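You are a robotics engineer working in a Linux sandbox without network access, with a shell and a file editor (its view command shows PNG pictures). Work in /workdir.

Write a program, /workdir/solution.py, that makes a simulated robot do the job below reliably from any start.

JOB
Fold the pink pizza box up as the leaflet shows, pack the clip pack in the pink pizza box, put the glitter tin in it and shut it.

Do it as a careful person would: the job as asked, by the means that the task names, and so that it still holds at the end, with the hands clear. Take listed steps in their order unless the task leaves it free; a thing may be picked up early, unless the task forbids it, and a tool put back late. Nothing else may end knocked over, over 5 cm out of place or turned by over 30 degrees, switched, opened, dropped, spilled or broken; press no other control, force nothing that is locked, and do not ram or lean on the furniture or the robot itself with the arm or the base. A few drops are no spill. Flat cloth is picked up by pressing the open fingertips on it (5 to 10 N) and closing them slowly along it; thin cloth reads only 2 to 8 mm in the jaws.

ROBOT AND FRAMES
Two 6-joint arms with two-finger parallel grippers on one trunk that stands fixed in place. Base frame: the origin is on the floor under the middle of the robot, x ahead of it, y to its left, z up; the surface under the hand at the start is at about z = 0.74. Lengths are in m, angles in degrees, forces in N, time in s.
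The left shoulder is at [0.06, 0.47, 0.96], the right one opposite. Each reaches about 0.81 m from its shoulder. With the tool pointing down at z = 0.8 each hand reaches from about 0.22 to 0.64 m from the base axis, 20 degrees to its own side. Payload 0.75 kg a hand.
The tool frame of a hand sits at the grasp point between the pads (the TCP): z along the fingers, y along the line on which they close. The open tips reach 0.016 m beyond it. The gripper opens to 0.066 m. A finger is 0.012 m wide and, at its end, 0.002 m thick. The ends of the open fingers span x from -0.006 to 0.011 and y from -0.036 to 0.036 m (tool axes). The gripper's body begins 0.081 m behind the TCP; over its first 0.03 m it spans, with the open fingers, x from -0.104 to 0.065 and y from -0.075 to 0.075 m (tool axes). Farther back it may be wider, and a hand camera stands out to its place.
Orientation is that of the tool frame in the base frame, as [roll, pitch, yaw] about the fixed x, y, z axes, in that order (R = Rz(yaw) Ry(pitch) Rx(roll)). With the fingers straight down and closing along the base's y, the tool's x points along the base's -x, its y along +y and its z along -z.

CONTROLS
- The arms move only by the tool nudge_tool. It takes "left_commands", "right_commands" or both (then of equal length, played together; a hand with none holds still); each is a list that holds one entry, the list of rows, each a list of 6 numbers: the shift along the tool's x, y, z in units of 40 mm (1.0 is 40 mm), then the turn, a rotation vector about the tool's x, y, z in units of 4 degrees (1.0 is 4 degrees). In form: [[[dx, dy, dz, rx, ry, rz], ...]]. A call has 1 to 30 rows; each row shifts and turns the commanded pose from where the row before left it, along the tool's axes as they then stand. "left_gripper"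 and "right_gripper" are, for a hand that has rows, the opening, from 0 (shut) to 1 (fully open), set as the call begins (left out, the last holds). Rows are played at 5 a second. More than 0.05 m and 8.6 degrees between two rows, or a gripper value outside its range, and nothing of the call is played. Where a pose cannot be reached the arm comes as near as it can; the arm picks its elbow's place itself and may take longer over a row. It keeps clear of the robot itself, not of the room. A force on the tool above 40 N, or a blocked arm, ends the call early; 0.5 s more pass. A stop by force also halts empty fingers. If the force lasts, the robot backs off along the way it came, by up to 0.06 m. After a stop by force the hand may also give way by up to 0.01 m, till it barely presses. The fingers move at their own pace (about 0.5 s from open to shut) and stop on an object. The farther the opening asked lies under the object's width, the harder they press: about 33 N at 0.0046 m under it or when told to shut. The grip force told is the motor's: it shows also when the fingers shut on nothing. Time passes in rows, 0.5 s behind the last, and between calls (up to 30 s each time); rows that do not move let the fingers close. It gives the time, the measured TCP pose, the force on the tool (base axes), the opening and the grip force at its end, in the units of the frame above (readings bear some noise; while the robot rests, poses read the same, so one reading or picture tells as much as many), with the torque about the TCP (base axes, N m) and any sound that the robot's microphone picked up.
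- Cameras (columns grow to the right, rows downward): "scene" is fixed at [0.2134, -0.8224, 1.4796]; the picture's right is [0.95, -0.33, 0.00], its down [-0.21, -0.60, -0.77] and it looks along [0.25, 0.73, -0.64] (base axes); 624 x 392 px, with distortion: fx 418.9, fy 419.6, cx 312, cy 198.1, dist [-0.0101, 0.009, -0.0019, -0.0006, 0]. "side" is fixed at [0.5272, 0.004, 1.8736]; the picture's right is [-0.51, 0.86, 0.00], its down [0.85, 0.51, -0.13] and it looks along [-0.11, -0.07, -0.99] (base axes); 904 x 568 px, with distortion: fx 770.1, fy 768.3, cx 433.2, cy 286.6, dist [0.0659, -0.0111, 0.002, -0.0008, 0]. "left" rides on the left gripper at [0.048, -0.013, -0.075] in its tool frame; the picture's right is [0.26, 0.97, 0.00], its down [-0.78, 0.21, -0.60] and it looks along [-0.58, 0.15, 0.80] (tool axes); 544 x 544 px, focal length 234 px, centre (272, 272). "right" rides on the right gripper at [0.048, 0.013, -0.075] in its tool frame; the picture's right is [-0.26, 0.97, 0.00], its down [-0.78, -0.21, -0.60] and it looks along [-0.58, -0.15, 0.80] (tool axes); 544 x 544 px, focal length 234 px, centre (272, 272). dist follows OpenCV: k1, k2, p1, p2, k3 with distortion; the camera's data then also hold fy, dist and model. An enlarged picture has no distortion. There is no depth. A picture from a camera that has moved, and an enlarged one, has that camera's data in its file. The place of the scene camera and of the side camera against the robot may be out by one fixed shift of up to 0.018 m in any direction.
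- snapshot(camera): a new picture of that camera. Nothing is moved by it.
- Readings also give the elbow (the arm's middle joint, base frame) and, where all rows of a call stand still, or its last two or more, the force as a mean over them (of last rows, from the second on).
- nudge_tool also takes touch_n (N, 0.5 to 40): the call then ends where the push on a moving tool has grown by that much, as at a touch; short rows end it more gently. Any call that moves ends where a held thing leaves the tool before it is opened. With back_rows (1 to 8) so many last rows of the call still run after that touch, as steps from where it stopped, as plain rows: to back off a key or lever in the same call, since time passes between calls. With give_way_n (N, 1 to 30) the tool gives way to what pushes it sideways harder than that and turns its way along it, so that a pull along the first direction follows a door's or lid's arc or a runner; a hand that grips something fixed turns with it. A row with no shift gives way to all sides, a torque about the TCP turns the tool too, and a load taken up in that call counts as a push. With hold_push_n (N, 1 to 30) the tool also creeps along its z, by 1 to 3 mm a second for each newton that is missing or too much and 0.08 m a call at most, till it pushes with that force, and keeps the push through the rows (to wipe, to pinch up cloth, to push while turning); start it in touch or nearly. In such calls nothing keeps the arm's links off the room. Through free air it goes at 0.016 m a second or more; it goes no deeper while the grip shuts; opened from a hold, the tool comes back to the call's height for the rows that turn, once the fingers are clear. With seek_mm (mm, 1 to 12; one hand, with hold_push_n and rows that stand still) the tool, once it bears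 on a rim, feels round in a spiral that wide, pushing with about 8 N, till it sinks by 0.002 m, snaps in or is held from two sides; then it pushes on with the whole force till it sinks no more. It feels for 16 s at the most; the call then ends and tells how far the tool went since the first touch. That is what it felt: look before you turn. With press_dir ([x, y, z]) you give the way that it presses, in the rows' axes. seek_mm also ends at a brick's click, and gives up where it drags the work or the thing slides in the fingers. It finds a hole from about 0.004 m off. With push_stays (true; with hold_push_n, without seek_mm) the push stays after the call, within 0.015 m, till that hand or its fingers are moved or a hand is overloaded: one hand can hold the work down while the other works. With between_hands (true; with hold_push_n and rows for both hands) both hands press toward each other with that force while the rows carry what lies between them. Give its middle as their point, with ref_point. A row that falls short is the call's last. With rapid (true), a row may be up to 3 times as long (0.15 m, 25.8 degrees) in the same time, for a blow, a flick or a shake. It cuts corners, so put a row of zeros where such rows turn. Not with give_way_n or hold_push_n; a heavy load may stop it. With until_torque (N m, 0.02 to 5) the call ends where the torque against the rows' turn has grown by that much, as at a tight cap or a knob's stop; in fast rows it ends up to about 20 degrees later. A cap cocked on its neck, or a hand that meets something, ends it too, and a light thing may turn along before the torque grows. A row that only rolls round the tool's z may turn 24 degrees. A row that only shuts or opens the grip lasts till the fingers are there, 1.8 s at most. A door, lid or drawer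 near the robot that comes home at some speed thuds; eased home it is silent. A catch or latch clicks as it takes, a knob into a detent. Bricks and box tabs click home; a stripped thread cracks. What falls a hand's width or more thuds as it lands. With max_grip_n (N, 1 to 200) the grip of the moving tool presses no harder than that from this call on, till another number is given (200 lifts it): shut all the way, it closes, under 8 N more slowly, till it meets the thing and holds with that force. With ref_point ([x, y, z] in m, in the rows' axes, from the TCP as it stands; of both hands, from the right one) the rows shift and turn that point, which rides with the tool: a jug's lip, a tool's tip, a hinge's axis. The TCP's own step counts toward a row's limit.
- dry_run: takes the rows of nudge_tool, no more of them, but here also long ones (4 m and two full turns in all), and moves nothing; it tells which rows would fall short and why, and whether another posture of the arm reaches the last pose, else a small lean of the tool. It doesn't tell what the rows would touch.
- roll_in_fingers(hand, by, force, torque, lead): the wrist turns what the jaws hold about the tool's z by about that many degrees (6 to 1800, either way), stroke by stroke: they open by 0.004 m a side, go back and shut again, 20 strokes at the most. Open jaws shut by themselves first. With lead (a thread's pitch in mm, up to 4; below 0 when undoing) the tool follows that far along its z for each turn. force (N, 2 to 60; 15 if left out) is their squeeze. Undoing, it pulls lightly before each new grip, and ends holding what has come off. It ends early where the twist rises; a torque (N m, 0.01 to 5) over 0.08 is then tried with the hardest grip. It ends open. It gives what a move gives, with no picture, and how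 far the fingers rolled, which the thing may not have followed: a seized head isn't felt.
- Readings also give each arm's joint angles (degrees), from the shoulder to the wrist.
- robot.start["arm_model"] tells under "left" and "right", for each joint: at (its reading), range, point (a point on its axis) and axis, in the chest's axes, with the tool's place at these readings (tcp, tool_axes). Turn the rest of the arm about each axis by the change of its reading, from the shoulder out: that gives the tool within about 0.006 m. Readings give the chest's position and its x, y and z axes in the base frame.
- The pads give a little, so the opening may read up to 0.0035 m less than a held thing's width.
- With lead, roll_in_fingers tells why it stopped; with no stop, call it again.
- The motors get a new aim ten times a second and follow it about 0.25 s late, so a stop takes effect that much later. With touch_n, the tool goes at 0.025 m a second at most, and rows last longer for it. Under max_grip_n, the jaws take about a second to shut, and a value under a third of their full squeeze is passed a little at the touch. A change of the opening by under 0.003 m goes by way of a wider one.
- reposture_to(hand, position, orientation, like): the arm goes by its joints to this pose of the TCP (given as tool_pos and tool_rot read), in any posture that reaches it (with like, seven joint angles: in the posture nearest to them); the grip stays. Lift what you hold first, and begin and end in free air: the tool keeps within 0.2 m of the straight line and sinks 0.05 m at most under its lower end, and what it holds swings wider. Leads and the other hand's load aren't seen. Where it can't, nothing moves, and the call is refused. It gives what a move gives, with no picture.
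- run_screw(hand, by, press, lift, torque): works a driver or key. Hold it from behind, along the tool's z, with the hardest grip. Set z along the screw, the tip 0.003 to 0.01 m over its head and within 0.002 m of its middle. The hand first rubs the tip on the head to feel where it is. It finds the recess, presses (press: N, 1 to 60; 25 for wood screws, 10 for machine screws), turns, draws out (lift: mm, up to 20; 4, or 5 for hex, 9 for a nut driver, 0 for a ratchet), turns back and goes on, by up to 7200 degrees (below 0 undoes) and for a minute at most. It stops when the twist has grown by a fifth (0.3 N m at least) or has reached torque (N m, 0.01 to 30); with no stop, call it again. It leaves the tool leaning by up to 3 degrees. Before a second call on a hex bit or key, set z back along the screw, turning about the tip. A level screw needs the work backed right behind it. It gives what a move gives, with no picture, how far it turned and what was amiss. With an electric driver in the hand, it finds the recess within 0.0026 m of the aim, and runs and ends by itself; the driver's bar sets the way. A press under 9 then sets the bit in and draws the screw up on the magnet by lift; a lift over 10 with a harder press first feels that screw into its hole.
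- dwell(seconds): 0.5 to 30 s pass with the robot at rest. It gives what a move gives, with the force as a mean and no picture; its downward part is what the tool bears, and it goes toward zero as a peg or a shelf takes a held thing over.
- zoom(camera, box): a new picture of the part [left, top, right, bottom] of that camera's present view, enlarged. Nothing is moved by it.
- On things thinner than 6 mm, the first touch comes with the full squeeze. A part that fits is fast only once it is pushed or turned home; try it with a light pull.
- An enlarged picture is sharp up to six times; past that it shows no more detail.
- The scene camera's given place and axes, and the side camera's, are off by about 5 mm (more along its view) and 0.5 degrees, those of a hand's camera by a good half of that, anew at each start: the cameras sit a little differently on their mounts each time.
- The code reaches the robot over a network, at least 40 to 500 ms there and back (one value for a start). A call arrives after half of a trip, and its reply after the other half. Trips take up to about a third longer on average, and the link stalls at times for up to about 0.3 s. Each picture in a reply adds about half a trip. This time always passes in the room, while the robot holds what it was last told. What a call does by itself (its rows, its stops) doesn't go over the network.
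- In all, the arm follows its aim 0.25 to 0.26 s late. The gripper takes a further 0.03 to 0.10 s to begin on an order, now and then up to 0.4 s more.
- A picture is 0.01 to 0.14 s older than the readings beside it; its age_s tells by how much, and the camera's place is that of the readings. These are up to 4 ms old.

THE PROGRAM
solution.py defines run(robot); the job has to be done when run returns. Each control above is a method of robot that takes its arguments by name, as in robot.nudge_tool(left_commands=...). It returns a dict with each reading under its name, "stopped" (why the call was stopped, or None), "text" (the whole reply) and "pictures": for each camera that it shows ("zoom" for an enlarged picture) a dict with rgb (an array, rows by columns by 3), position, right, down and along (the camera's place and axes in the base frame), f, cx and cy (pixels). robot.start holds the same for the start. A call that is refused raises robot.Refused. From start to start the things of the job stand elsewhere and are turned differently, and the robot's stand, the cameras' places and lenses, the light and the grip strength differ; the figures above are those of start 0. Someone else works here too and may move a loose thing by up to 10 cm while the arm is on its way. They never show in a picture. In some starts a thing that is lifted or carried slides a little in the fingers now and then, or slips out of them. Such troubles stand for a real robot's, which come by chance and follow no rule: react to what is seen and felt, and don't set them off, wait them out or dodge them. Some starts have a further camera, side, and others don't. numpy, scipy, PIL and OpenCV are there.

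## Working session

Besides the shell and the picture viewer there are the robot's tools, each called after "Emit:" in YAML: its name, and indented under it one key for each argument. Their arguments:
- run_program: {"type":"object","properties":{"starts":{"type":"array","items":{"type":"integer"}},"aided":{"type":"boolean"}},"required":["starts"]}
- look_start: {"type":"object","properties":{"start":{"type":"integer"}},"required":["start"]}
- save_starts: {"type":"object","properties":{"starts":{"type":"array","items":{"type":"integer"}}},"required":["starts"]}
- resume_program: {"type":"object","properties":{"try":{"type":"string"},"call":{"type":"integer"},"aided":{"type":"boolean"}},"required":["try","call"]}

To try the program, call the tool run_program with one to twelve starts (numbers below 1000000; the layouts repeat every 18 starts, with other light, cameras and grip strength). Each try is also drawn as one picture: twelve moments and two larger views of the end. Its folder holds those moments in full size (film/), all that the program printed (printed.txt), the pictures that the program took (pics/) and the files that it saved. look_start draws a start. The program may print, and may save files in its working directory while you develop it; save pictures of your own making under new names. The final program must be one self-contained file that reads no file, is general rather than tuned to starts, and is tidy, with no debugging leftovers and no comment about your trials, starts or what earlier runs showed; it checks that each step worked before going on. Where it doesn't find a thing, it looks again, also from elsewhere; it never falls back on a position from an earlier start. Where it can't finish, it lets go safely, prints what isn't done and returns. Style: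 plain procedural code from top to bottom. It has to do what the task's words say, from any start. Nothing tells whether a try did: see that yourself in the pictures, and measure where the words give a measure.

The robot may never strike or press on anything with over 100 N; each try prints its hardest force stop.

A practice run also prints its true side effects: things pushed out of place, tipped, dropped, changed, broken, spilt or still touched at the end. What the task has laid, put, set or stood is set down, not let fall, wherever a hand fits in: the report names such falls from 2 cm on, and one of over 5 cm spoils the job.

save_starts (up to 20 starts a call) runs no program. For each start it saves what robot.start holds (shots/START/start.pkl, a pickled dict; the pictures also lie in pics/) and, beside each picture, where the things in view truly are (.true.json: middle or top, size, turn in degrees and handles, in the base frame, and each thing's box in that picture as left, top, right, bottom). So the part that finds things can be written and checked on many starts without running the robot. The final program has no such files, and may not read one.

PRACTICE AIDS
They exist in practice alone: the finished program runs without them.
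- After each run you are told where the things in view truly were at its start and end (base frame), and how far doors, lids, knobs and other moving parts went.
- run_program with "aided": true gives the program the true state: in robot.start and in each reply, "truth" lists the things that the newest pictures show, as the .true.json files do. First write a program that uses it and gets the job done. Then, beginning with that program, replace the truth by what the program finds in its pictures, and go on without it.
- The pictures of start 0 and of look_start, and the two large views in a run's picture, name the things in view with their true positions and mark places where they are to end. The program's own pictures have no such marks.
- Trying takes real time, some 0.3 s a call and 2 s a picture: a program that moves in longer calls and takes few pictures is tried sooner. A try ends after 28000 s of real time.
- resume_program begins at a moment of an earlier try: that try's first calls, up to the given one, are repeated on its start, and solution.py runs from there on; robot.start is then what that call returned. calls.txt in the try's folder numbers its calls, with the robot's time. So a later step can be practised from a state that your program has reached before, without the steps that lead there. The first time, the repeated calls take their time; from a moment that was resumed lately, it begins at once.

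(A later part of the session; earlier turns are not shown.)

```bash
cd /workdir && sed -n 1,420p solution.py
```

```text
"""Fold the pink pizza box, put the clip pack and the glitter tin in it, and shut it.

The hand cameras follow the box with a model of its panels and hinges. Card springs back, so each
crease is bent well past the angle at which it is to stay. Poses are pairs of fingertip position and
tool axes in the base frame; lengths are in m unless they are said to be in mm, angles in degrees.
"""
from itertools import cycle

import cv2
import numpy as np
from scipy.optimize import least_squares
from scipy.spatial.transform import Rotation

HANDS = ('left', 'right')
SIDE = {'left': 1, 'right': -1}
JOINTS = [0, 1, 3, 4, 5, 6]
OPEN = 0.066
# Friction play (rad) and stiffness (N m / rad) of the soft joints.
DEADBAND = np.radians([0.10, 0.07, 0.38, 0.14, 0.17, 0.15])
STIFFNESS = np.array([80.0, 240.0, 260.0, 65.0, 110.0, 30.0])
TIP = np.array([0.0025, 0.0, 0.016])
EX, EY, EZ = np.eye(3)
NO_PUSH = np.zeros((1, 3))
ARM = {}
WORLD = {}


class Setback(Exception):
    """A step did not work out; the message says why."""


def other(hand):
    return 'right' if hand == 'left' else 'left'


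def turn(vector):
    return cv2.Rodrigues(np.asarray(vector, float))[0]


def turn_of(matrix):
    return Rotation.from_matrix(matrix).as_rotvec()


def about(axis, degrees):
    return turn(np.asarray(axis, float) * np.radians(degrees))


def unit(vector):
    vector = np.asarray(vector, float)
    return vector / np.linalg.norm(vector)


def cross(a, b):
    return np.stack([a[..., 1] * b[..., 2] - a[..., 2] * b[..., 1],
                     a[..., 2] * b[..., 0] - a[..., 0] * b[..., 2],
                     a[..., 0] * b[..., 1] - a[..., 1] * b[..., 0]], -1)


def chain(hand, q):
    """Pose of the fingertips, and axis and point of each joint, at joint angles q."""
    arm = ARM[hand]
    R, t, axes, points = np.eye(3), np.zeros(3), [], []
    for axis, point, angle in zip(arm['axes'], arm['points'], q - arm['at']):
        axes.append(R @ axis)
        points.append(R @ point + t)
        step = turn(axis * angle)
        t = t + R @ (point - step @ point)
        R = R @ step
    return R @ arm['tip'] + t, R @ arm['tool'], np.array(axes), np.array(points)


def solve_joints(hand, pose, seed):
    """Joint angles for a fingertip pose, and by how much they miss it."""
    q = seed.copy()
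    for _ in range(40):
        p, R, axes, points = chain(hand, q)
        miss = np.r_[pose[0] - p, 0.3 * turn_of(pose[1] @ R.T)]
        if np.abs(miss).max() < 2e-6:
            break
        J = np.vstack([cross(axes, p - points).T, 0.3 * axes.T])
        step = np.linalg.solve(J.T @ J + 1e-6 * np.eye(6), J.T @ miss)
        stuck = np.clip(q + step * 1e-3, *ARM[hand]['limits']) == q
        if stuck.any():
            J = J * ~stuck
            step = np.linalg.solve(J.T @ J + 1e-3 * np.eye(6), J.T @ miss)
            if np.abs(step).max() < 1e-4:
                break
        q = np.clip(q + step * min(1, 0.3 / (np.abs(step).max() + 1e-12)), *ARM[hand]['limits'])
    return q, np.abs(miss).max()


def take_readings(reply):
    WORLD['clicked'] = WORLD['clicked'] or any('heard' in part and 'click' in part for part in reply['text'].split('\n'))
    for hand in HANDS:
        R = Rotation.from_euler('xyz', reply[hand + '_tool_rot'], degrees=True).as_matrix()
        read = np.radians(np.array(reply[hand + '_joint angles'])[JOINTS])
        fine, _ = solve_joints(hand, (np.array(reply[hand + '_tool_pos']) + R @ TIP, R), read)
        ARM[hand]['q'] = fine if np.abs(fine - read).max() < 0.004 else read
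        ARM[hand]['width'] = reply[hand + '_gripper_width']
        ARM[hand]['force'] = np.array(reply.get(hand + '_mean force', reply[hand + '_force']))


def set_up(robot):
    WORLD.update(robot=robot, clicked=False, overloads=0)
    chest = np.array(robot.start['chest position'])
    for hand in HANDS:
        model = robot.start['arm_model'][hand]
        axes = np.array(model['axis'])[JOINTS]
        tool = Rotation.from_matrix(np.array(model['tool_axes']).T).as_matrix()
        limits = np.radians(np.array(model['range'])[JOINTS].T + [[4], [-4]])
        limits[0, 2] = np.radians(24)
        ARM[hand] = {'at': np.radians(np.array(model['at'])[JOINTS]), 'tool': tool, 'limits': limits,
                     'axes': axes / np.linalg.norm(axes, axis=1)[:, None],
                     'points': np.array(model['point'])[JOINTS] + chest,
                     'tip': np.array(model['tcp']) + chest + tool @ TIP,
                     'offset': np.zeros(6), 'mount': np.zeros(6), 'foot': np.zeros(6), 'lean': np.zeros(6),
                     'push': np.zeros(3), 'grip': OPEN, 'holds': None, 'way down': []}
    take_readings(robot.start)
    for hand in HANDS:
        ARM[hand]['aim'] = ARM[hand]['q'].copy()
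        ARM[hand]['sent'] = ARM[hand]['q'].copy()


def true_pose(hand, q=None):
    """Calibrated fingertip pose at joint readings q (the present ones if left out)."""
    arm = ARM[hand]
    p, R = chain(hand, (arm['q'] if q is None else q) + arm['offset'])[:2]
    F, foot = turn(arm['foot'][3:]), arm['points'][1]
    return F @ (p - foot) + foot + arm['foot'][:3], F @ R


def joints_for(hand, pose, seed):
    """Joint readings at which the fingertips truly have this pose, and the miss."""
    arm = ARM[hand]
    F, foot = turn(arm['foot'][3:]), arm['points'][1]
    q, miss = solve_joints(hand, (F.T @ (pose[0] - arm['foot'][:3] - foot) + foot, F.T @ pose[1]), seed + arm['offset'])
    return q - arm['offset'], miss


def aimed(hand):
    return true_pose(hand, ARM[hand]['aim'])


def jump(hand, q):
    """Go to q by the joints; this also fixes the robot's commanded pose to a known one."""
    (p, R), robot = chain(hand, q)[:2], WORLD['robot']
    try:
        reply = robot.reposture_to(hand=hand, position=(p - R @ TIP).tolist(), like=np.insert(np.degrees(q), 2, 0.0).tolist(),
                                   orientation=Rotation.from_matrix(R).as_euler('xyz', degrees=True).tolist())
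    except robot.Refused as refusal:
        raise Setback(str(refusal))
    take_readings(reply)
    ARM[hand].update(aim=q.copy(), sent=q.copy(), lean=np.zeros(6), push=np.zeros(3))
    if reply['stopped']:
        start_afresh(hand)
        raise Setback('the %s hand met something on its way' % hand)


def order_for(hand, q, push):
    """The joint command that brings the arm to q, against its sag and friction, and makes the tips push."""
    arm = ARM[hand]
    p, _, axes, points = chain(hand, q)
    masses = ((0.8, (points[1] + points[2]) / 2, 2), (0.7, (points[2] + points[4]) / 2, 3),
              (0.9, 0.65 * points[4] + 0.35 * p, 3))
    weight = np.zeros(6)
    for mass, centre, joints in masses:
        weight[1:joints] += cross(axes, centre - points)[1:joints, 2] * mass * -9.8
    load = cross(axes, p - points) @ push
    band = DEADBAND + np.radians([0, 0.095 * abs(weight[1] + 0.5 * load[1]), 0, 0, 0, 0])
    arm['lean'] = np.clip(arm['lean'] + 6 * (q - arm['aim']) / band, -1, 1)
    arm['aim'] = q
    band[1:3] /= 1 + (push[2] / 16) ** 4
    return q + arm['lean'] * band - np.radians(0.13) * weight + load / STIFFNESS


def start_afresh(hand):
    """After a stop the robot holds the hand where it is."""
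    ARM[hand].update(aim=ARM[hand]['q'].copy(), lean=np.zeros(6), push=np.zeros(3))
    ARM[hand]['sent'] = order_for(hand, ARM[hand]['aim'], np.zeros(3))


def rows_between(hand, q, q2):
    """As few rows for nudge_tool as lead from one joint command to another."""
    for parts in range(1, 99):
        poses = [chain(hand, mark)[:2] for mark in np.linspace(q, q2, parts + 1)]
        rows = np.array([np.r_[R.T @ (p2 - R2 @ TIP - p + R @ TIP) / 0.04, np.degrees(turn_of(R.T @ R2)) / 4]
                         for (p, R), (p2, R2) in zip(poses, poses[1:])])
        if np.linalg.norm(rows[:, :3], axis=1).max() < 1.15 and np.linalg.norm(rows[:, 3:], axis=1).max() < 2.14:
            break
    return rows.tolist()


def play(hand, path, grip=None, rest=0, push=None, **options):
    """Play a joint path; push is the force of the tips at its end, or one force for each entry. False if it was cut short."""
    robot, arm, before, rows = WORLD['robot'], ARM[hand], dict(ARM[hand]), []
    forces = np.array(arm['push'] if push is None else push, float)
    if forces.ndim == 1:
        forces = np.linspace(arm['push'], forces, len(path) + 1)[1:]
    for k in range(len(path) + rest):
        order = order_for(hand, path[min(k, len(path) - 1)], forces[min(k, len(forces) - 1)])
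        rows += rows_between(hand, arm['sent'], order)
        arm.update(sent=order, push=forces[-1])
    if grip is not None:
        grip = float(np.clip(grip, 0, OPEN))
        if abs(grip - arm['grip']) > 0.0032 or grip > arm['width'] + 0.005:
            arm['grip'], options[hand + '_gripper'] = grip, grip / OPEN
    for first in range(0, len(rows), 30):
        try:
            reply = robot.nudge_tool(**{hand + '_commands': [rows[first:first + 30]]}, **options)
        except robot.Refused as refusal:
            arm.update(before)
            raise Setback(str(refusal))
        options.pop(hand + '_gripper', None)
        take_readings(reply)
        if reply['stopped'] or 'out of reach' in reply['text']:
            start_afresh(hand)
            if reply['stopped']:
                WORLD['overloads'] += 'force' in reply['stopped']
                aim, force = ARM[other(hand)]['aim'], ARM[other(hand)]['push']
                start_afresh(other(hand))
                for _ in range(4 if force.any() else 0):
                    if play(other(hand), [aim], push=force):
                        break
            return False
    return True


def line(hand, poses, step, twist):
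    """Joint path along straight lines through fingertip poses."""
    q, (p, R), path = ARM[hand]['aim'], aimed(hand), []
    for p2, R2 in poses:
        spin = turn_of(R2 @ R.T)
        count = int(np.ceil(max(1, np.linalg.norm(p2 - p) / step, np.degrees(np.linalg.norm(spin)) / twist) - 1e-3))
        for k in range(1, count + 1):
            q, miss = joints_for(hand, (p + (p2 - p) * k / count, turn(spin * k / count) @ R), q)
            if miss > 0.015:
                raise Setback('the %s hand cannot get there' % hand)
            path.append(q)
        p, R = p2, R2
    return path


def move(hand, poses, step=0.02, twist=6.0, **options):
    return play(hand, line(hand, poses, step, twist), **options)


def follow(hand, poses, forces, **options):
    """One row for each pose, with the tips pushing as given."""
    return play(hand, line(hand, poses, 1, 90), push=np.array(forces), **options)


def posture(hand, pose):
    """Joint angles for a pose with the elbow up and the wrist not flipped, or None."""
    out = radial(hand, pose[0])
    for roll in (0, -100, 100):
        seed = np.radians([-SIDE[hand] * np.degrees(np.arctan2(out[1], out[0])), 25, 85, 0, 55, roll])
        q, miss = joints_for(hand, pose, seed)
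        if miss < 0.001 and abs(q[3]) < np.radians(110):
            return q
    return None


def ease(hand, poses):
    """How well the arm gets through these poses: 1 when far from a stretched elbow or straight wrist, under 0 not at all."""
    q, worst = posture(hand, poses[0]), 1.0
    if q is None:
        return -9.0
    for pose in poses:
        before = q
        q, miss = joints_for(hand, pose, q)
        if miss > 0.001 or q[4] * before[4] < 0:
            return -5.0
        angles = np.degrees(q)
        worst = min(worst, (abs(angles[4]) - 4) / 14, (angles[2] - 24) / 12, (66 - angles[1]) / 6,
                    (168 - max(abs(angles[3]), abs(angles[5]))) / 15)
    return worst


def tool_axes(pointing, camera_side):
    """Tool orientation from the way the fingers point and the side on which the camera sits."""
    z = unit(pointing)
    x = unit(camera_side - z * (z @ camera_side))
    return np.column_stack([x, np.cross(z, x), z])


def radial(hand, point):
    return unit((np.asarray(point) - ARM[hand]['points'][1]) * [1, 1, 0])


def leaning(hand, point, tilt, roll=0.0, skew=0.0):
    """Orientation with the fingers down, tilted away from the shoulder and rolled about themselves."""
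    out = about(EZ, skew) @ radial(hand, point)
    R = tool_axes(out * np.sin(np.radians(tilt)) - EZ * np.cos(np.radians(tilt)), -out)
    return R @ about(EZ, roll)


TABLE = 0.74
SIGNS = {'far': 1, 'near': -1}


def mirrored(points, side):
    return [(side * u, v) for u, v in points]


def both_halves(points):
    return points + mirrored(points, -1)[::-1]


# The blank in mm: u runs away from the robot, v toward the front wall. Parent, hinge point, hinge axis, outline.
PANELS = {
    'base': (None, None, None, both_halves([(101.5, -106.5), (101.5, 106.5)])),
    'front': ('base', (0, 106.5), (1, 0), both_halves([(101.5, 106.5), (103, 114), (103, 155.7)])),
    'top': ('front', (0, 155.7), (1, 0), both_halves([(99, 155.7), (99, 162.4)])),
    'inner': ('top', (0, 162.4), (1, 0),
              both_halves([(99, 162.4), (96, 209.5), (73, 209.5), (71, 212.5), (41, 212.5), (39, 209.5)])),
    'back': ('base', (0, -106.5), (-1, 0), both_halves([(102, -155.8), (102, -106.5)])),
    'lid': ('back', (0, -155.8), (-1, 0), both_halves([(98, -359), (98, -155.8)])),
    'flap': ('lid', (0, -359), (-1, 0), both_halves([(81, -400.5), (93, -359)]))}
for NAME, SIGN in SIGNS.items():
    PANELS[NAME] = ('base', (SIGN * 101.5, 0), (0, -SIGN),
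                    mirrored([(101.5, -103.2), (150.7, -103.2), (150.7, 103.2), (101.5, 103.2)], SIGN))
    PANELS[NAME + ' front ear'] = (NAME, (0, 103.2), (1, 0),
                                   mirrored([(104.5, 103.2), (149, 103.2), (149, 143.5), (139, 163), (104.5, 163)], SIGN))
    PANELS[NAME + ' back ear'] = (NAME, (0, -103.2), (-1, 0),
                                  mirrored([(104.5, -103.2), (104.5, -159.5), (139, -159.5), (149, -139), (149, -103.2)], SIGN))
    PANELS[NAME + ' wing'] = ('lid', (SIGN * 97, 0), (0, -SIGN),
                              mirrored([(98, -162), (98, -352), (138.5, -337), (138.5, -207), (131, -191), (122, -178),
                                        (113, -168.5), (106, -163.5)], SIGN))
HINGES = list(PANELS)[1:]
# Where the middle of the base lies (x, y, heading in rad) and how far each hinge is bent, as last seen.
BOX = {'pose': np.zeros(3), 'angles': dict.fromkeys(HINGES, 0.0)}


def way(u, v, z):
    """A direction of the box in the base frame."""
    return turn([0, 0, BOX['pose'][2]]) @ np.array([u, v, z], float)


def at(u, v, z):
    """A point given in mm from the middle of the box, in the base frame."""
    return way(u, v, z) / 1000 + [BOX['pose'][0], BOX['pose'][1], TABLE]


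def frames(pose, angles):
    """For each panel, the matrix and offset that take a point of the flat blank (mm) to the base frame."""
    found = {'base': (turn([0, 0, pose[2]]) / 1000, np.array([pose[0], pose[1], TABLE]))}
    for name, (parent, point, axis, _) in PANELS.items():
        if parent:
            (M, t), hinge, R = found[parent], np.r_[point, 1.5], about(np.r_[axis, 0], angles.get(name, 0))
            found[name] = (M @ R, t + M @ (hinge - R @ hinge))
    return found


def on(panel, point, changes=None):
    """Where a point of the flat blank is, with the hinges as last seen but for these changes."""
    M, t = frames(BOX['pose'], {**BOX['angles'], **(changes or {})})[panel]
    return M @ np.array(point, float) + t


def box_height():
    return max(on(name, (u, v, 1.5))[2] for name, panel in PANELS.items() for u, v in panel[3]) - TABLE


def carried(pose, goal):
    """Where a pose comes to lie when it moves with the box to a new place."""
    spin = turn([0, 0, goal[2] - BOX['pose'][2]])
    return spin @ (pose[0] - at(0, 0, 0)) + [goal[0], goal[1], TABLE], spin @ pose[1]


def card_shapes():
    """Each panel as a convex solid (planes, and which of them are pink) and as points along its outline (mm)."""
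    outlines = {name: np.array(panel[3], np.float32) for name, panel in PANELS.items()}
    solids, borders = {}, {}

    def sides(outline):
        sense = np.sign(cv2.contourArea(outline, True))
        return [(a, b, sense * unit([b[1] - a[1], a[0] - b[0], 0])) for a, b in zip(outline, np.roll(outline, -1, 0))]

    for name, outline in outlines.items():
        planes, points = [(0, 0, 1, 3, True), (0, 0, -1, 0, True)], []
        for a, b, out in sides(cv2.convexHull(outline[outline[:, 1] < 211])[:, 0]):
            beyond = tuple(map(float, (a + b) / 2 + out[:2] * 0.5))
            hinge = any(cv2.pointPolygonTest(outlines[other], beyond, False) > 0 for other in outlines if other != name)
            planes.append((*out, out[:2] @ a, hinge))
        for a, b, _ in sides(outline):
            length = np.linalg.norm(b - a)
            if length > 8:
                points += [(*(a + (b - a) * s / length), 0, *(b - a) / length, 0) for s in np.linspace(3, length - 3, int(length / 6) + 1)]
        solids[name], borders[name] = np.array(planes, float), np.array(points, float)
    return solids, borders


SOLIDS, BORDERS = card_shapes()
# Brightness from which a picture is washed out, so that pink cannot be told from white.
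GLARE = 260
# Where each camera sees its own open fingers: the pixels that were dark in all its pictures.
FINGERS = dict.fromkeys(HANDS, True)


def camera_pose(hand, shot):
    """Calibrated place and axes (right, down and along, as columns) of the camera that took a picture."""
    (p, R), (p2, R2), mount = chain(hand, shot['q'])[:2], true_pose(hand, shot['q']), ARM[hand]['mount']
    axes = np.column_stack([shot[key] for key in ('right', 'down', 'along')])
    return p2 + R2 @ (R.T @ (shot['position'] - p) + mount[:3]), R2 @ turn(mount[3:]) @ R.T @ axes


def develop(hand, picture):
    """A picture with its camera's pose and three layers: pinkness, brightness and what the black arms hide."""
    shot = dict(picture, q=ARM[hand]['q'].copy(), hand=hand)
    rgb = cv2.GaussianBlur(np.asarray(picture['rgb'], np.float32), (0, 0), 0.6)
    pink, light = rgb @ np.float32([0.6, -1, 0.4]), rgb.mean(2) + 10
    dark = light < 0.42 * np.percentile(light, 75)
    FINGERS[hand] = FINGERS[hand] & dark
    arms = np.uint8(FINGERS[hand] | dark & (pink < 0.12 * light))
    hidden = cv2.dilate(cv2.morphologyEx(arms, cv2.MORPH_OPEN, np.ones((7, 7))), np.ones((3, 3)))
    shot.update(layers=np.dstack([pink, light, 1 - np.float32(hidden)]), camera=camera_pose(hand, shot))
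    return shot


def take_picture(hand):
```

```bash
cd /workdir && sed -n 420,900p solution.py
```

```text
def take_picture(hand):
    return develop(hand, WORLD['robot'].snapshot(camera=hand)['pictures'][hand])


def project(shot, camera, points):
    seen = (points - camera[0]) @ camera[1]
    return shot['f'] * seen[..., :2] / np.maximum(seen[..., 2:], 1e-4) + [shot['cx'] - 0.5, shot['cy'] - 0.5]


def sample(image, pixels):
    return cv2.remap(image, np.float32(pixels.clip(-9, 9999)), None, cv2.INTER_LINEAR)


def pink_votes(shot, pixels):
    """From 1 where the picture is pink to -1 where it is not; 0 where that cannot be seen."""
    pink, light, clear = np.moveaxis(sample(shot['layers'], pixels), 2, 0)
    return np.clip(pink / (light + 1) * 20 - 1.5, -1, 1) * clear * np.float32(np.where(light < GLARE, 1, 0.3))


def rays_through(shot, camera, pixels):
    return np.c_[(pixels - [shot['cx'] - 0.5, shot['cy'] - 0.5]) / shot['f'], np.ones(len(pixels))] @ camera[1].T


def cast(placed, origin, rays):
    """How far each ray goes till it meets the card, and whether it meets pink there and not a cut edge."""
    depth, pink = np.full(len(rays), np.inf), np.zeros(len(rays), bool)
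    for name, (M, t) in placed.items():
        normals = SOLIDS[name][:, :3] @ M.T * 1e6
        slope = normals @ rays.T + 1e-9
        reach = (SOLIDS[name][:, 3] - normals @ (origin - t))[:, None] / slope
        entries = np.where(slope < 0, reach, -np.inf)
        first = entries.max(0)
        hit = (first > 0) & (first < np.minimum(depth, np.where(slope > 0, reach, np.inf).min(0)))
        depth[hit], pink[hit] = first[hit], SOLIDS[name][entries[:, hit].argmax(0), 4] > 0
    return depth, pink


def outline_in(shot, camera, placed, names):
    """Points where pink card should end in a picture: their panel, flat place, pixel and the way out of the pink."""
    panel, flat, points, alongs = [], [], [], []
    for name in names:
        M, t = placed[name]
        for level in (0, 3):
            panel.append(np.full(len(BORDERS[name]), list(PANELS).index(name)))
            flat.append(BORDERS[name][:, :3] + [0, 0, level])
            points.append(flat[-1] @ M.T + t)
            alongs.append(BORDERS[name][:, 3:] @ M.T)
    panel, flat, points, alongs = map(np.concatenate, (panel, flat, points, alongs))
    pixels = project(shot, camera, points)
    keep = sample(shot['layers'], pixels[None])[0, :, 2] > 0.99
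    panel, flat, points, alongs, pixels = panel[keep], flat[keep], points[keep], alongs[keep], pixels[keep]
    normals = (project(shot, camera, points + alongs) - pixels)[:, ::-1] * [1, -1]
    normals /= np.linalg.norm(normals, axis=1)[:, None] + 1e-12
    probes = np.vstack([pixels + normals * k for k in (-2.2, -0.4, 0.4, 2.2)])
    depth, pink = cast(placed, camera[0], rays_through(shot, camera, probes))
    depth, pink = depth.reshape(4, -1), pink.reshape(4, -1)
    keep = ((np.abs(depth[1:3].min(0) - (points - camera[0]) @ camera[1][:, 2]) < 0.006)
            & (pink[0] == pink[1]) & (pink[1] != pink[2]) & (pink[2] == pink[3]))
    return panel[keep], flat[keep], pixels[keep], (normals * np.where(pink[0], 1, -1)[:, None])[keep]


def find_edges(shot, pixels, normals, span):
    """Along each normal, the offset of the best step from pink to anything else, and whether there is one."""
    if not len(pixels):
        return np.zeros(0), np.zeros(0, bool)
    offsets = np.arange(-span - 3, span + 3.1, 0.5)
    pink, light, clear = np.moveaxis(sample(shot['layers'], pixels[:, None] + normals[:, None] * offsets[:, None]), 2, 0)
    tint = pink / (light + 1)
    inside, outside = tint[:, 1:-11], np.minimum(tint[:, 9:-3], tint[:, 11:-1])
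    fall = pink[:, 4:-8] - pink[:, 8:-4]
    good = (inside > 0.045) & (outside < np.minimum(0.6 * inside, 0.14)) & (clear[:, 12:] > 0.5) & (fall > 0.2 * pink[:, 1:-11])
    best = np.argmax(good * fall / (1 + (offsets[6:-6] / span) ** 2), 1).clip(1, fall.shape[1] - 2)
    before, peak, after = (fall[np.arange(len(best)), best + k] for k in (-1, 0, 1))
    fine = np.clip((before - after) / np.minimum(before - 2 * peak + after, -1e-3), -2, 2) / 4
    return offsets[6:-6][best] + fine, good[np.arange(len(best)), best]


def fit(shot, pose, angles, spread, spans, start=None, skip=()):
    """Match the box to a picture. The unknowns are changes of its pose (3), of the camera (6) and of the hinges."""
    def state(x):
        changed = {name: angles[name] + change for name, change in zip(HINGES, x[9:])}
        return pose + x[:3], changed, (shot['camera'][0] + x[3:6], turn(x[6:9]) @ shot['camera'][1])

    def pixels_at(x):
        here, changed, camera = state(x)
        M, t = (np.array(part)[panel] for part in zip(*frames(here, changed).values()))
        return project(shot, camera, np.einsum('nij,nj->ni', M, flat) + t)

    x = np.zeros(len(spread)) if start is None else start.copy()
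    for span in spans:
        here, changed, camera = state(x)
        panel, flat, pixels, normals = outline_in(shot, camera, frames(here, changed), [n for n in PANELS if n not in skip])
        offsets, found = find_edges(shot, pixels, normals, span)
        J = np.column_stack([((pixels_at(x + step * 1e-3) - pixels) * normals).sum(1) * 1e3 for step in np.diag(spread)])
        change = np.zeros(len(x))
        for scale in np.geomspace(span / 2, max(0.6, span / 6), 8):
            weights = found / (1 + ((offsets - J @ change) / scale) ** 2) ** 2 / max(1.5, span / 2) ** 2
            H = (J.T * weights) @ J + np.eye(len(x))
            change = np.linalg.solve(H, (J.T * weights) @ offsets - x / spread)
        x += change * spread
    matched = found & (np.abs(offsets - J @ change) < 1.5)
    expected = matched | (sample(shot['layers'], np.vstack([pixels - 3 * normals, [0, 0]])[None])[0, :-1, 1] < GLARE)
    here, changed, camera = state(x)
    return {'x': x, 'pose': here, 'angles': changed, 'camera': camera, 'covariance': np.linalg.inv(H) * np.outer(spread, spread),
            'matched': np.bincount(panel[matched], minlength=len(PANELS)), 'expected': np.bincount(panel[expected], minlength=len(PANELS))}


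def family(name):
    """A panel and all that hang on it."""
    return [name] + [member for child in PANELS if PANELS[child][0] == name for member in family(child)]


def best_guess(shot, seen, guesses):
    """Of several settings of some hinges, the one at which the card's outline and area match the picture best."""
    grid = np.mgrid[2:shot['rgb'].shape[1]:7, 2:shot['rgb'].shape[0]:7].reshape(2, -1).T
    camera, votes, scores = seen['camera'], pink_votes(shot, grid[None])[0], []
    for guess in guesses:
        placed = frames(seen['pose'], {**seen['angles'], **guess})
        offsets, found = find_edges(shot, *outline_in(shot, camera, placed, PANELS)[2:], 4)
        area = votes @ cast(placed, camera[0], rays_through(shot, camera, grid))[1]
        scores.append(np.sum(found / (1 + (offsets / 2) ** 2) - 0.3) + 0.4 * area)
    return guesses[int(np.argmax(scores))]


def track(shot, groups, slack):
    """Fit the box as last seen to a picture; each group holds guesses for hinges that may have moved."""
    angles, loose = dict(BOX['angles']), [name for guesses in groups for name in guesses[0]]
    spread = np.r_[slack, slack, 4 * slack, [0.0007] * 3, [0.003] * 3,
                   [8 if name in loose else 2 if abs(angles[name]) > 3 else 0.4 for name in HINGES]]
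    wide, skip = 8 + 1500 * slack, [member for name in loose for member in family(name)]
    best, usual = None, (wide, wide / 2, 5)
    for slide, spans in ((0, usual), (0, (5, 3)), (0, (2 * wide, *usual)), (-0.02, usual), (0.02, usual)):
        pose = BOX['pose'] + way(slide, 0, 0)
        seen = fit(shot, pose, angles, spread, spans, skip=skip if len(spans) < 4 else ())
        for guesses in groups:
            for name, angle in best_guess(shot, seen, guesses).items():
                angles[name] = seen['angles'][name] = angle
                seen['x'][9 + HINGES.index(name)] = 0
        seen = fit(shot, pose, angles, spread, (8, 5, 3, 3), start=seen['x'])
        seen['share'] = seen['matched'].sum() / (seen['expected'].sum() + 5)
        if best is None or seen['share'] > best['share'] + 0.06 * bool(slide):
            best = seen
        if best['share'] > 0.85:
            break
    return best


def update_box(shot, groups, slack):
    """Take over what a picture shows of the box. True if it fits the model and shows the first group of hinges."""
    def clear(names):
        places = [9 + HINGES.index(name) for name in names]
        return np.linalg.eigvalsh(seen['covariance'][np.ix_(places, places)])[0] < 4 ** 2

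    seen = track(shot, groups, slack)
    if seen['share'] < 0.65 or seen['matched'].sum() < 40:
        return False
    BOX['pose'] = seen['pose']
    for names in [[name] for name in HINGES] + [guesses[0] for guesses in groups]:
        if clear(names):
            BOX['angles'].update({name: seen['angles'][name] for name in names})
    return not groups or clear(groups[0][0])


def swing(name, low, high):
    """A group of guesses for one hinge."""
    return [{name: angle} for angle in range(low, high + 1, 6)]


def plane(xs, ys, height):
    return np.stack(np.meshgrid(xs, ys, [TABLE + height]), -1)[:, :, 0]


def search(shots):
    """Coarse pose of the box anywhere on the table: where its shape covers the pink best."""
    xs, ys, reach = np.arange(-0.4, 1.25, 0.006), np.arange(-1.1, 0.9, 0.006), np.arange(-75, 76) * 0.006
    votes = np.mean([pink_votes(shot, project(shot, shot['camera'], plane(xs, ys, 0))) for shot in shots], 0)
    pose, origin = BOX['pose'], shots[0]['camera'][0]
    for _ in range(2):
        rays = (plane(reach, reach, 0).reshape(-1, 3) @ turn([0, 0, pose[2]]).T + [pose[0], pose[1], 0]) - origin
        shape = np.float32(np.isfinite(cast(frames(pose, BOX['angles']), origin, rays)[0])).reshape(len(reach), -1)
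        shape = 2 * shape - cv2.dilate(shape, np.ones((11, 11)))
        found = []
        for yaw in range(-90, 91, 3):
            turned = cv2.warpAffine(shape, cv2.getRotationMatrix2D((75, 75), -yaw, 1), shape.shape)
            _, score, _, (i, j) = cv2.minMaxLoc(cv2.matchTemplate(votes, turned, cv2.TM_CCORR))
            found.append((score, xs[i + 75], ys[j + 75], np.radians(yaw)))
        pose = np.array(max(found)[1:])
    return pose


def calibrate(shots):
    """Fit each arm's joint offsets, its camera's mount and the blank's pose to pictures of the flat blank.

    Gives the number of pictures that agree with the result, for the hand that has fewer of them."""
    spread, measured = np.r_[[1e-6] * 3, [0.02] * 3, [0.1] * 3, [1e-3] * 14], []
    for shot in shots:
        shot['camera'] = camera_pose(shot['hand'], shot)
        seen = fit(shot, BOX['pose'], BOX['angles'], spread, (45, 30, 20, 12, 8, 5, 3, 3))
        if seen['matched'].sum() > max(60, 0.7 * seen['expected'].sum()):
            noise = seen['covariance'][3:9, 3:9] * 0.05 + np.diag([0.0004] * 3 + [0.001] * 3) ** 2
            measured.append((shot, seen['camera'], np.linalg.inv(np.linalg.cholesky(noise))))
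    if len(measured) < 6:
        return 0
    prior = np.r_[np.tile(np.repeat([0.03, 0.003, 0.005, 0.002, 0.003], [6, 3, 3, 3, 3]), 2), 0.05, 0.05, 0.1]

    def misfit(x):
        for hand, part in zip(HANDS, np.split(x[:36] * prior[:36], 2)):
            ARM[hand].update(offset=part[:6], mount=part[6:12], foot=part[12:])
        shift, spin, errors = np.r_[x[36:38] * prior[36:38], 0], turn([0, 0, x[38] * prior[38]]), [x]
        for shot, (position, axes), weight in measured:
            p, R = camera_pose(shot['hand'], shot)
            errors.append(weight @ np.r_[p - at(0, 0, 0) - shift - spin @ (position - at(0, 0, 0)), turn_of(R @ (spin @ axes).T)])
        return np.hstack(errors)

    x = least_squares(misfit, np.zeros(39), loss='soft_l1', f_scale=2).x
    errors = np.sqrt(np.mean(misfit(x)[39:].reshape(-1, 6) ** 2, 1))
    BOX['pose'] = BOX['pose'] + x[36:] * prior[36:]
    return min(sum(error < 2 and shot['hand'] == hand for error, (shot, _, _) in zip(errors, measured)) for hand in HANDS)


# Half the size of its top (mm), and its print as discs: place along the thing, radius and colour.
GOODS = {'clip pack': ((55, 25), [(0, 70, (205, 222, 212)), (-17.5, 12.5, (155, 125, 200)), (11, 12.5, (230, 232, 228)),
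                                  (39.5, 12.5, (220, 118, 152))]),
         'glitter tin': ((26, 26), [(0, 25, (225, 180, 200)), (7, 8.5, (205, 70, 120))])}


def tints(rgb):
    return np.float32(rgb) @ np.float32([[0, 1, 0], [0.9, -1.5, 0.6], [-1, 0, 1]]).T


def drawing(name, yaw, pitch):
    """What a thing's top looks like from above, and the part of the drawing that it and its rim fill."""
    (length, width), discs = GOODS[name]
    reach = np.arange(-(length + 10) // pitch, (length + 10) // pitch + 1) * pitch
    along, across = np.moveaxis((np.stack(np.meshgrid(reach, reach, [0]), -1)[:, :, 0] @ about(EZ, yaw))[..., :2], 2, 0)
    image = np.full(along.shape + (3,), 95.0)
    for place, radius, colour in discs:
        inside = np.minimum(radius - np.hypot(along - place, across), np.minimum(length - np.abs(along), width - np.abs(across)))
        image += np.clip(inside / pitch / 1.5 + 0.5, 0, 1)[..., None] * (colour - image)
    rim = (np.abs(along) < length + 3) & (np.abs(across) < width + 3) & (np.hypot(along, across) < discs[0][1] + 3)
    return tints(image), np.float32(rim)


def find_good(shot, name, centre, radius, least=0.6):
    """The middle and the heading of a thing whose print matches at least this well within this distance of a point, or None."""
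    yaws = np.arange(0, 360, 8 if name == 'clip pack' else 30)
    for pitch in (3, 1):
        reach = np.arange(-radius - 0.07, radius + 0.07, pitch / 1000)
        pixels = project(shot, shot['camera'], plane(centre[0] + reach, centre[1] + reach, 0.0235))
        top, near, found = tints(sample(shot['rgb'], pixels)), np.uint8(np.abs(reach) <= radius), []
        for yaw in yaws:
            image, rim = drawing(name, yaw, pitch)
            image = (image - np.average(image, (0, 1), np.dstack([rim] * 3))) * rim[..., None]
            sums, squares = (cv2.filter2D(layer, -1, rim) for layer in (top, (top ** 2).sum(2)))
            match = sum(cv2.filter2D(top[..., k], -1, image[..., k]) for k in range(3))
            power = np.abs(squares - (sums ** 2).sum(2) / rim.sum()) + 300 * rim.sum()
            _, score, _, (i, j) = cv2.minMaxLoc(match / np.sqrt(power * (image ** 2).sum()), np.outer(near, near))
            found.append((score, centre[0] + reach[i], centre[1] + reach[j], yaw))
        score, *centre, yaw = max(found)
        radius, yaws = 0.01, yaw + (yaws[1] - yaws[0]) * np.linspace(-1, 1, 11)
    return (np.r_[centre, TABLE], yaw) if score > least else None




# Balls that cover the gripper's body, cameras and wrist: x, y, z from the fingertips and radius.
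BULK = np.array([[0, 60, -102, 27], [0, -60, -102, 27], [0, 0, -90, 38], [42, 0, -100, 28], [-65, 0, -132, 33],
                 [-103, 0, -132, 33], [-5, 0, -160, 48], [0, 0, -216, 48], [0, 0, -45, 36]]) / 1000
# Tilt and roll of the hand, for one view of the box after the other.
BOX_VIEWS = [(27, 0), (15, 70), (15, -70), (35, 110), (35, -110)]


def room(hand, pose):
    """The least gap between the hand's body and the other hand, the table or the robot's stand."""
    mine, theirs, radii = *(BULK[:, :3] @ R.T + p for p, R in (pose, aimed(other(hand)))), BULK[:, 3]
    between = np.linalg.norm(mine[:, None] - theirs, axis=2) - radii[:, None] - radii
    stand = np.maximum(mine[:, 0] - 0.168, mine[:, 2] - 0.9) - radii
    return min(between.min() - 0.015, stand.min(), (mine[:-1, 2] - radii[:-1]).min() - TABLE + 0.01)


def easiest(hand, choices, shared=None, least=-1.0):
    """Of several lists of poses, each with a cost, the one that suits the arm best."""
    best, chosen = least, None
    for poses, cost in sorted(choices, key=lambda choice: choice[1]):
        score = min(1, min(room(hand, pose) for pose in poses[:shared]) / 0.015) - cost
        if score > best:
            score = min(score, ease(hand, poses[::max(1, len(poses) // 4)] + poses[-1:]) - cost)
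        if score > best:
            best, chosen = score, poses
    if chosen is None:
        raise Setback('the %s hand cannot reach its work' % hand)
    return chosen


def lifted(pose, height):
    return np.array([pose[0][0], pose[0][1], max(pose[0][2], TABLE + height)]), pose[1]


def shifted(pose, shift):
    return pose[0] + shift, pose[1]


def is_over(hand, pose, distance, angle):
    p, R = aimed(hand)
    return np.linalg.norm((p - pose[0])[:2]) < distance and np.degrees(np.linalg.norm(turn_of(R.T @ pose[1]))) < angle


def from_shoulder(hand, point):
    return np.linalg.norm((point - ARM[hand]['points'][1])[:2])


def tip_down(R):
    """How far the lowest corner of the fingertips lies under their middle."""
    return 0.001 * abs(R[2, 2]) + 0.005 * abs(R[2, 0]) + 0.002 * abs(R[2, 1])


def rise(hand, height):
    """Take the load off the tips and lift them to this height over the table."""
    for _ in range(3):
        if aimed(hand)[0][2] < TABLE + height - 0.005:
            top = lifted(aimed(hand), height)
            poses = [shifted(top, -radial(hand, top[0]) * back) for back in (0, 0.01, 0.02, 0.04, 0.07)]
            top = next((pose for pose in poses if joints_for(hand, pose, ARM[hand]['aim'])[1] < 0.0005), poses[-1])
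            move(hand, [top], step=0.025, push=NO_PUSH)


def fly(hand, pose, height=0.11):
    """Bring the hand through free air to this height over a pose."""
    rise(hand, height)
    q = posture(hand, lifted(pose, height))
    if q is None:
        raise Setback('the %s hand cannot reach its work' % hand)
    jump(hand, q)


def open_jaws(hand):
    if ARM[hand]['width'] < OPEN - 0.006:
        move(hand, [aimed(hand)], grip=OPEN, max_grip_n=200)


def release(hand, height=0.11):
    """Set down what the hand holds, let go of it and lift the hand clear."""
    arm = ARM[hand]
    if arm['way down']:
        move(hand, arm['way down'], step=0.015)
    if arm['width'] > arm['grip'] + 0.001:
        pose = aimed(hand)
        move(hand, [pose], grip=0.03 if arm['holds'] == 'front' and WORLD['clicked'] else OPEN, max_grip_n=200, push=NO_PUSH)
        move(hand, [shifted(pose, -pose[1][:, 2] * 0.035)])
    arm.update({'holds': None, 'way down': []})
    rise(hand, height)


def park(hand):
    release(hand)
    point = np.array([0.33, SIDE[hand] * 0.3 - 0.1, TABLE + 0.18])
    fly(hand, (point, leaning(hand, point, 15)), max(0.11, box_height() + 0.07))


def look(hand, u, v, *groups, here=False):
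    """See how the box lies about this point of it: from where the hand is if asked, then from one view after the other."""
    before, shots, height = BOX['pose'], [], max(0.178, box_height() + 0.08)
    for view in [None] * here + BOX_VIEWS:
        if view:
            R = leaning(hand, at(u, v, 0), *view)
            pose = (at(u, v, 0) + R[:, 2] * height / R[2, 2], R)
            if ease(hand, [pose]) < -1 or room(hand, pose) < -0.01:
                continue
            if not is_over(hand, pose, 0.012, 5) or aimed(hand)[0][2] < pose[0][2] - 0.01:
                fly(hand, pose, height - 0.06)
        open_jaws(hand)
        shots.append(take_picture(hand))
        if update_box(shots[-1], groups, 0.005):
            break
    else:
        if shots:
            BOX['pose'] = search(shots)
        if not any(update_box(shot, groups, 0.01) for shot in shots):
            BOX['pose'] = before
            raise Setback('the box is not seen clearly')
    if np.linalg.norm((BOX['pose'] - before) * [1, 1, 0.2]) > 0.035 and ARM[other(hand)]['holds']:
        raise Setback('the box has moved')


def stand_on(hand, point, R, force):
    """Press the open fingertips on flat card or on the table."""
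    pose = (point + EZ * tip_down(R), R)
    fly(hand, pose)
    ARM[hand]['holds'] = 'floor'
    move(hand, [shifted(pose, EZ * 0.015), shifted(pose, EZ * 0.005), pose], step=0.03, grip=OPEN, max_grip_n=200)
    move(hand, [pose], push=[0, 0, -0.5 * force])
    move(hand, [pose], push=[0, 0, -np.clip(1.5 * force + 3 - ARM[hand]['force'][2], 0.2 * force, force + 4)])
    if true_pose(hand)[0][2] > pose[0][2] + 0.015:
        raise Setback('the %s hand came down on something else' % hand)


def pin(hand, v, lean):
    """Hold the blank still with the open fingertips, the hand leaning out of the other one's way."""
    choices = [([(at(u, v, 3), leaning(hand, at(u, v, 3), tilt, 0, skew))], abs(skew + SIDE[hand] * 25) / 200 + abs(tilt - lean) / 100 + u / 200)
               for u in (0, 25, 50) for tilt in (25, 35, 45) for skew in (0, 25, -25)]
    stand_on(hand, *easiest(hand, choices)[0], 22)


def wall_grasps(wall):
    """Ways of taking an upright wall between the fingers from above, each with a cost."""
    if wall == 'front':
        return [((at(u, 103.2, 30), tool_axes(way(tilt, 0, -1), way(side, 0, 0))), tilt + abs(u) / 200)
                for u in (0, -30) for tilt in (0, 0.15, 0.3, 0.45) for side in (1, -1)]
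    angle = np.radians(BOX['angles'][wall])
    point = at(SIGNS[wall] * (101.5 + max(0, 49 * np.cos(angle) - 12)), -35, min(32, 49 * np.sin(angle) - 14))
    return [((point, tool_axes(way(0, tilt, -1), way(0, -1, 0))), abs(tilt - 0.6)) for tilt in (0.7, 0.6, 0.45, 0.3)]


def check_hold(hand):
    thin, thick = {'near': (1, 5), 'far': (1, 5), 'front': (6, 13)}.get(ARM[hand]['holds'], (43, 57))
    if not thin < 1000 * ARM[hand]['width'] < thick:
        raise Setback('the %s hand has no hold on the %s' % (hand, ARM[hand]['holds']))


def hold_wall(hand, wall, press, *goals):
    """Hold the box by a wall, slide it to the first of these poses and press it on the table there."""
    if ARM[hand]['holds'] != wall:
        release(hand, 0.09)
        pose = easiest(hand, [([pose] + [carried(pose, goal) for goal in goals], cost) for pose, cost in wall_grasps(wall)])[0]
        fly(hand, pose, 0.09)
        move(hand, [shifted(pose, -pose[1][:, 2] * 0.035), pose], grip=0.05, max_grip_n=200)
        ARM[hand]['holds'] = wall
        move(hand, [pose], grip=0, max_grip_n=30, rest=2)
    check_hold(hand)
    if wall in SIGNS and BOX['angles'][wall] > 80:
        BOX['angles'][wall] = 88
    pose = carried(aimed(hand), goals[0])
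    if not is_over(hand, pose, 0.006, 2):
        move(hand, [pose], twist=4, push=NO_PUSH, rest=1)
        BOX['pose'] = np.array(goals[0], float)
        check_hold(hand)
    move(hand, [aimed(hand)], push=[0, 0, -press])


# Creasing a flat-lying flap: one fingertip stands on the card while the other one carries the flap's edge up and over.

TOP_ROLL = 40.0
# Extra roll, which lifts the outer fingertip, for one try at a flat flap after the other.
PINCH_ROLLS = [0, 1.3, 0, -1, 2.3]


def jaws(inner, out, R, roll, width):
    """Pose with the inner fingertip at a point and the tool rolled about it, so that the outer fingertip lifts."""
    spin = about(cross(out, EZ), roll)
    return inner + spin @ out * width / 2, spin @ R


def stroke_plan(length, rest, inset, goal):
    """Flap angle, roll and opening, degree by degree, while the outer finger carries a flap's edge round its hinge."""
    steps, depth = [], length * np.sin(np.radians(rest))
    for angle in np.arange(rest, goal + 1):
        x, z = inset + length * np.cos(np.radians(angle)), length * np.sin(np.radians(angle))
        roll = np.degrees(np.arctan2(z, x) - np.arcsin(min(1, depth / np.hypot(x, z))))
        roll = min(TOP_ROLL, max(roll, TOP_ROLL * (angle - rest) / max(100 - rest, 35), steps[-1][1] if steps else 0))
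        width = x * np.cos(np.radians(roll)) + z * np.sin(np.radians(roll))
        if width < 0.002:
            break
        if angle - roll > 90:
            width = inset * np.sin(np.radians(angle)) / np.sin(np.radians(angle - roll))
        steps.append((angle, roll, width))
        if roll == TOP_ROLL and angle < 84:
            break
    return np.array(steps)


def stroke_tool(hand, inner, out, steps):
    """The tool's orientation, as upright as the arm's reach allows, for a stroke."""
    along, choices = cross(EZ, out), []
    some = [(0, 0, 0), (0, -2, steps[0, 2])] + list(steps[::8]) + [steps[-1]]
    for tilt in (0, 0.08, -0.08, 0.15, -0.15, 0.3, -0.3, 0.45, -0.45):
        for side in (1, -1):
            R = tool_axes(along * tilt - EZ, along * side)
            choices.append(([jaws(inner, out, R, roll, width) for _, roll, width in some],
                            abs(tilt) * (3 if steps[0, 0] < 5 else 1) + 0.2 * (R[:, 0] @ aimed(hand)[1][:, 0] < 0)))
    return easiest(hand, choices, least=0.3 if steps[0, 0] > 50 else -1)[0][1]
```

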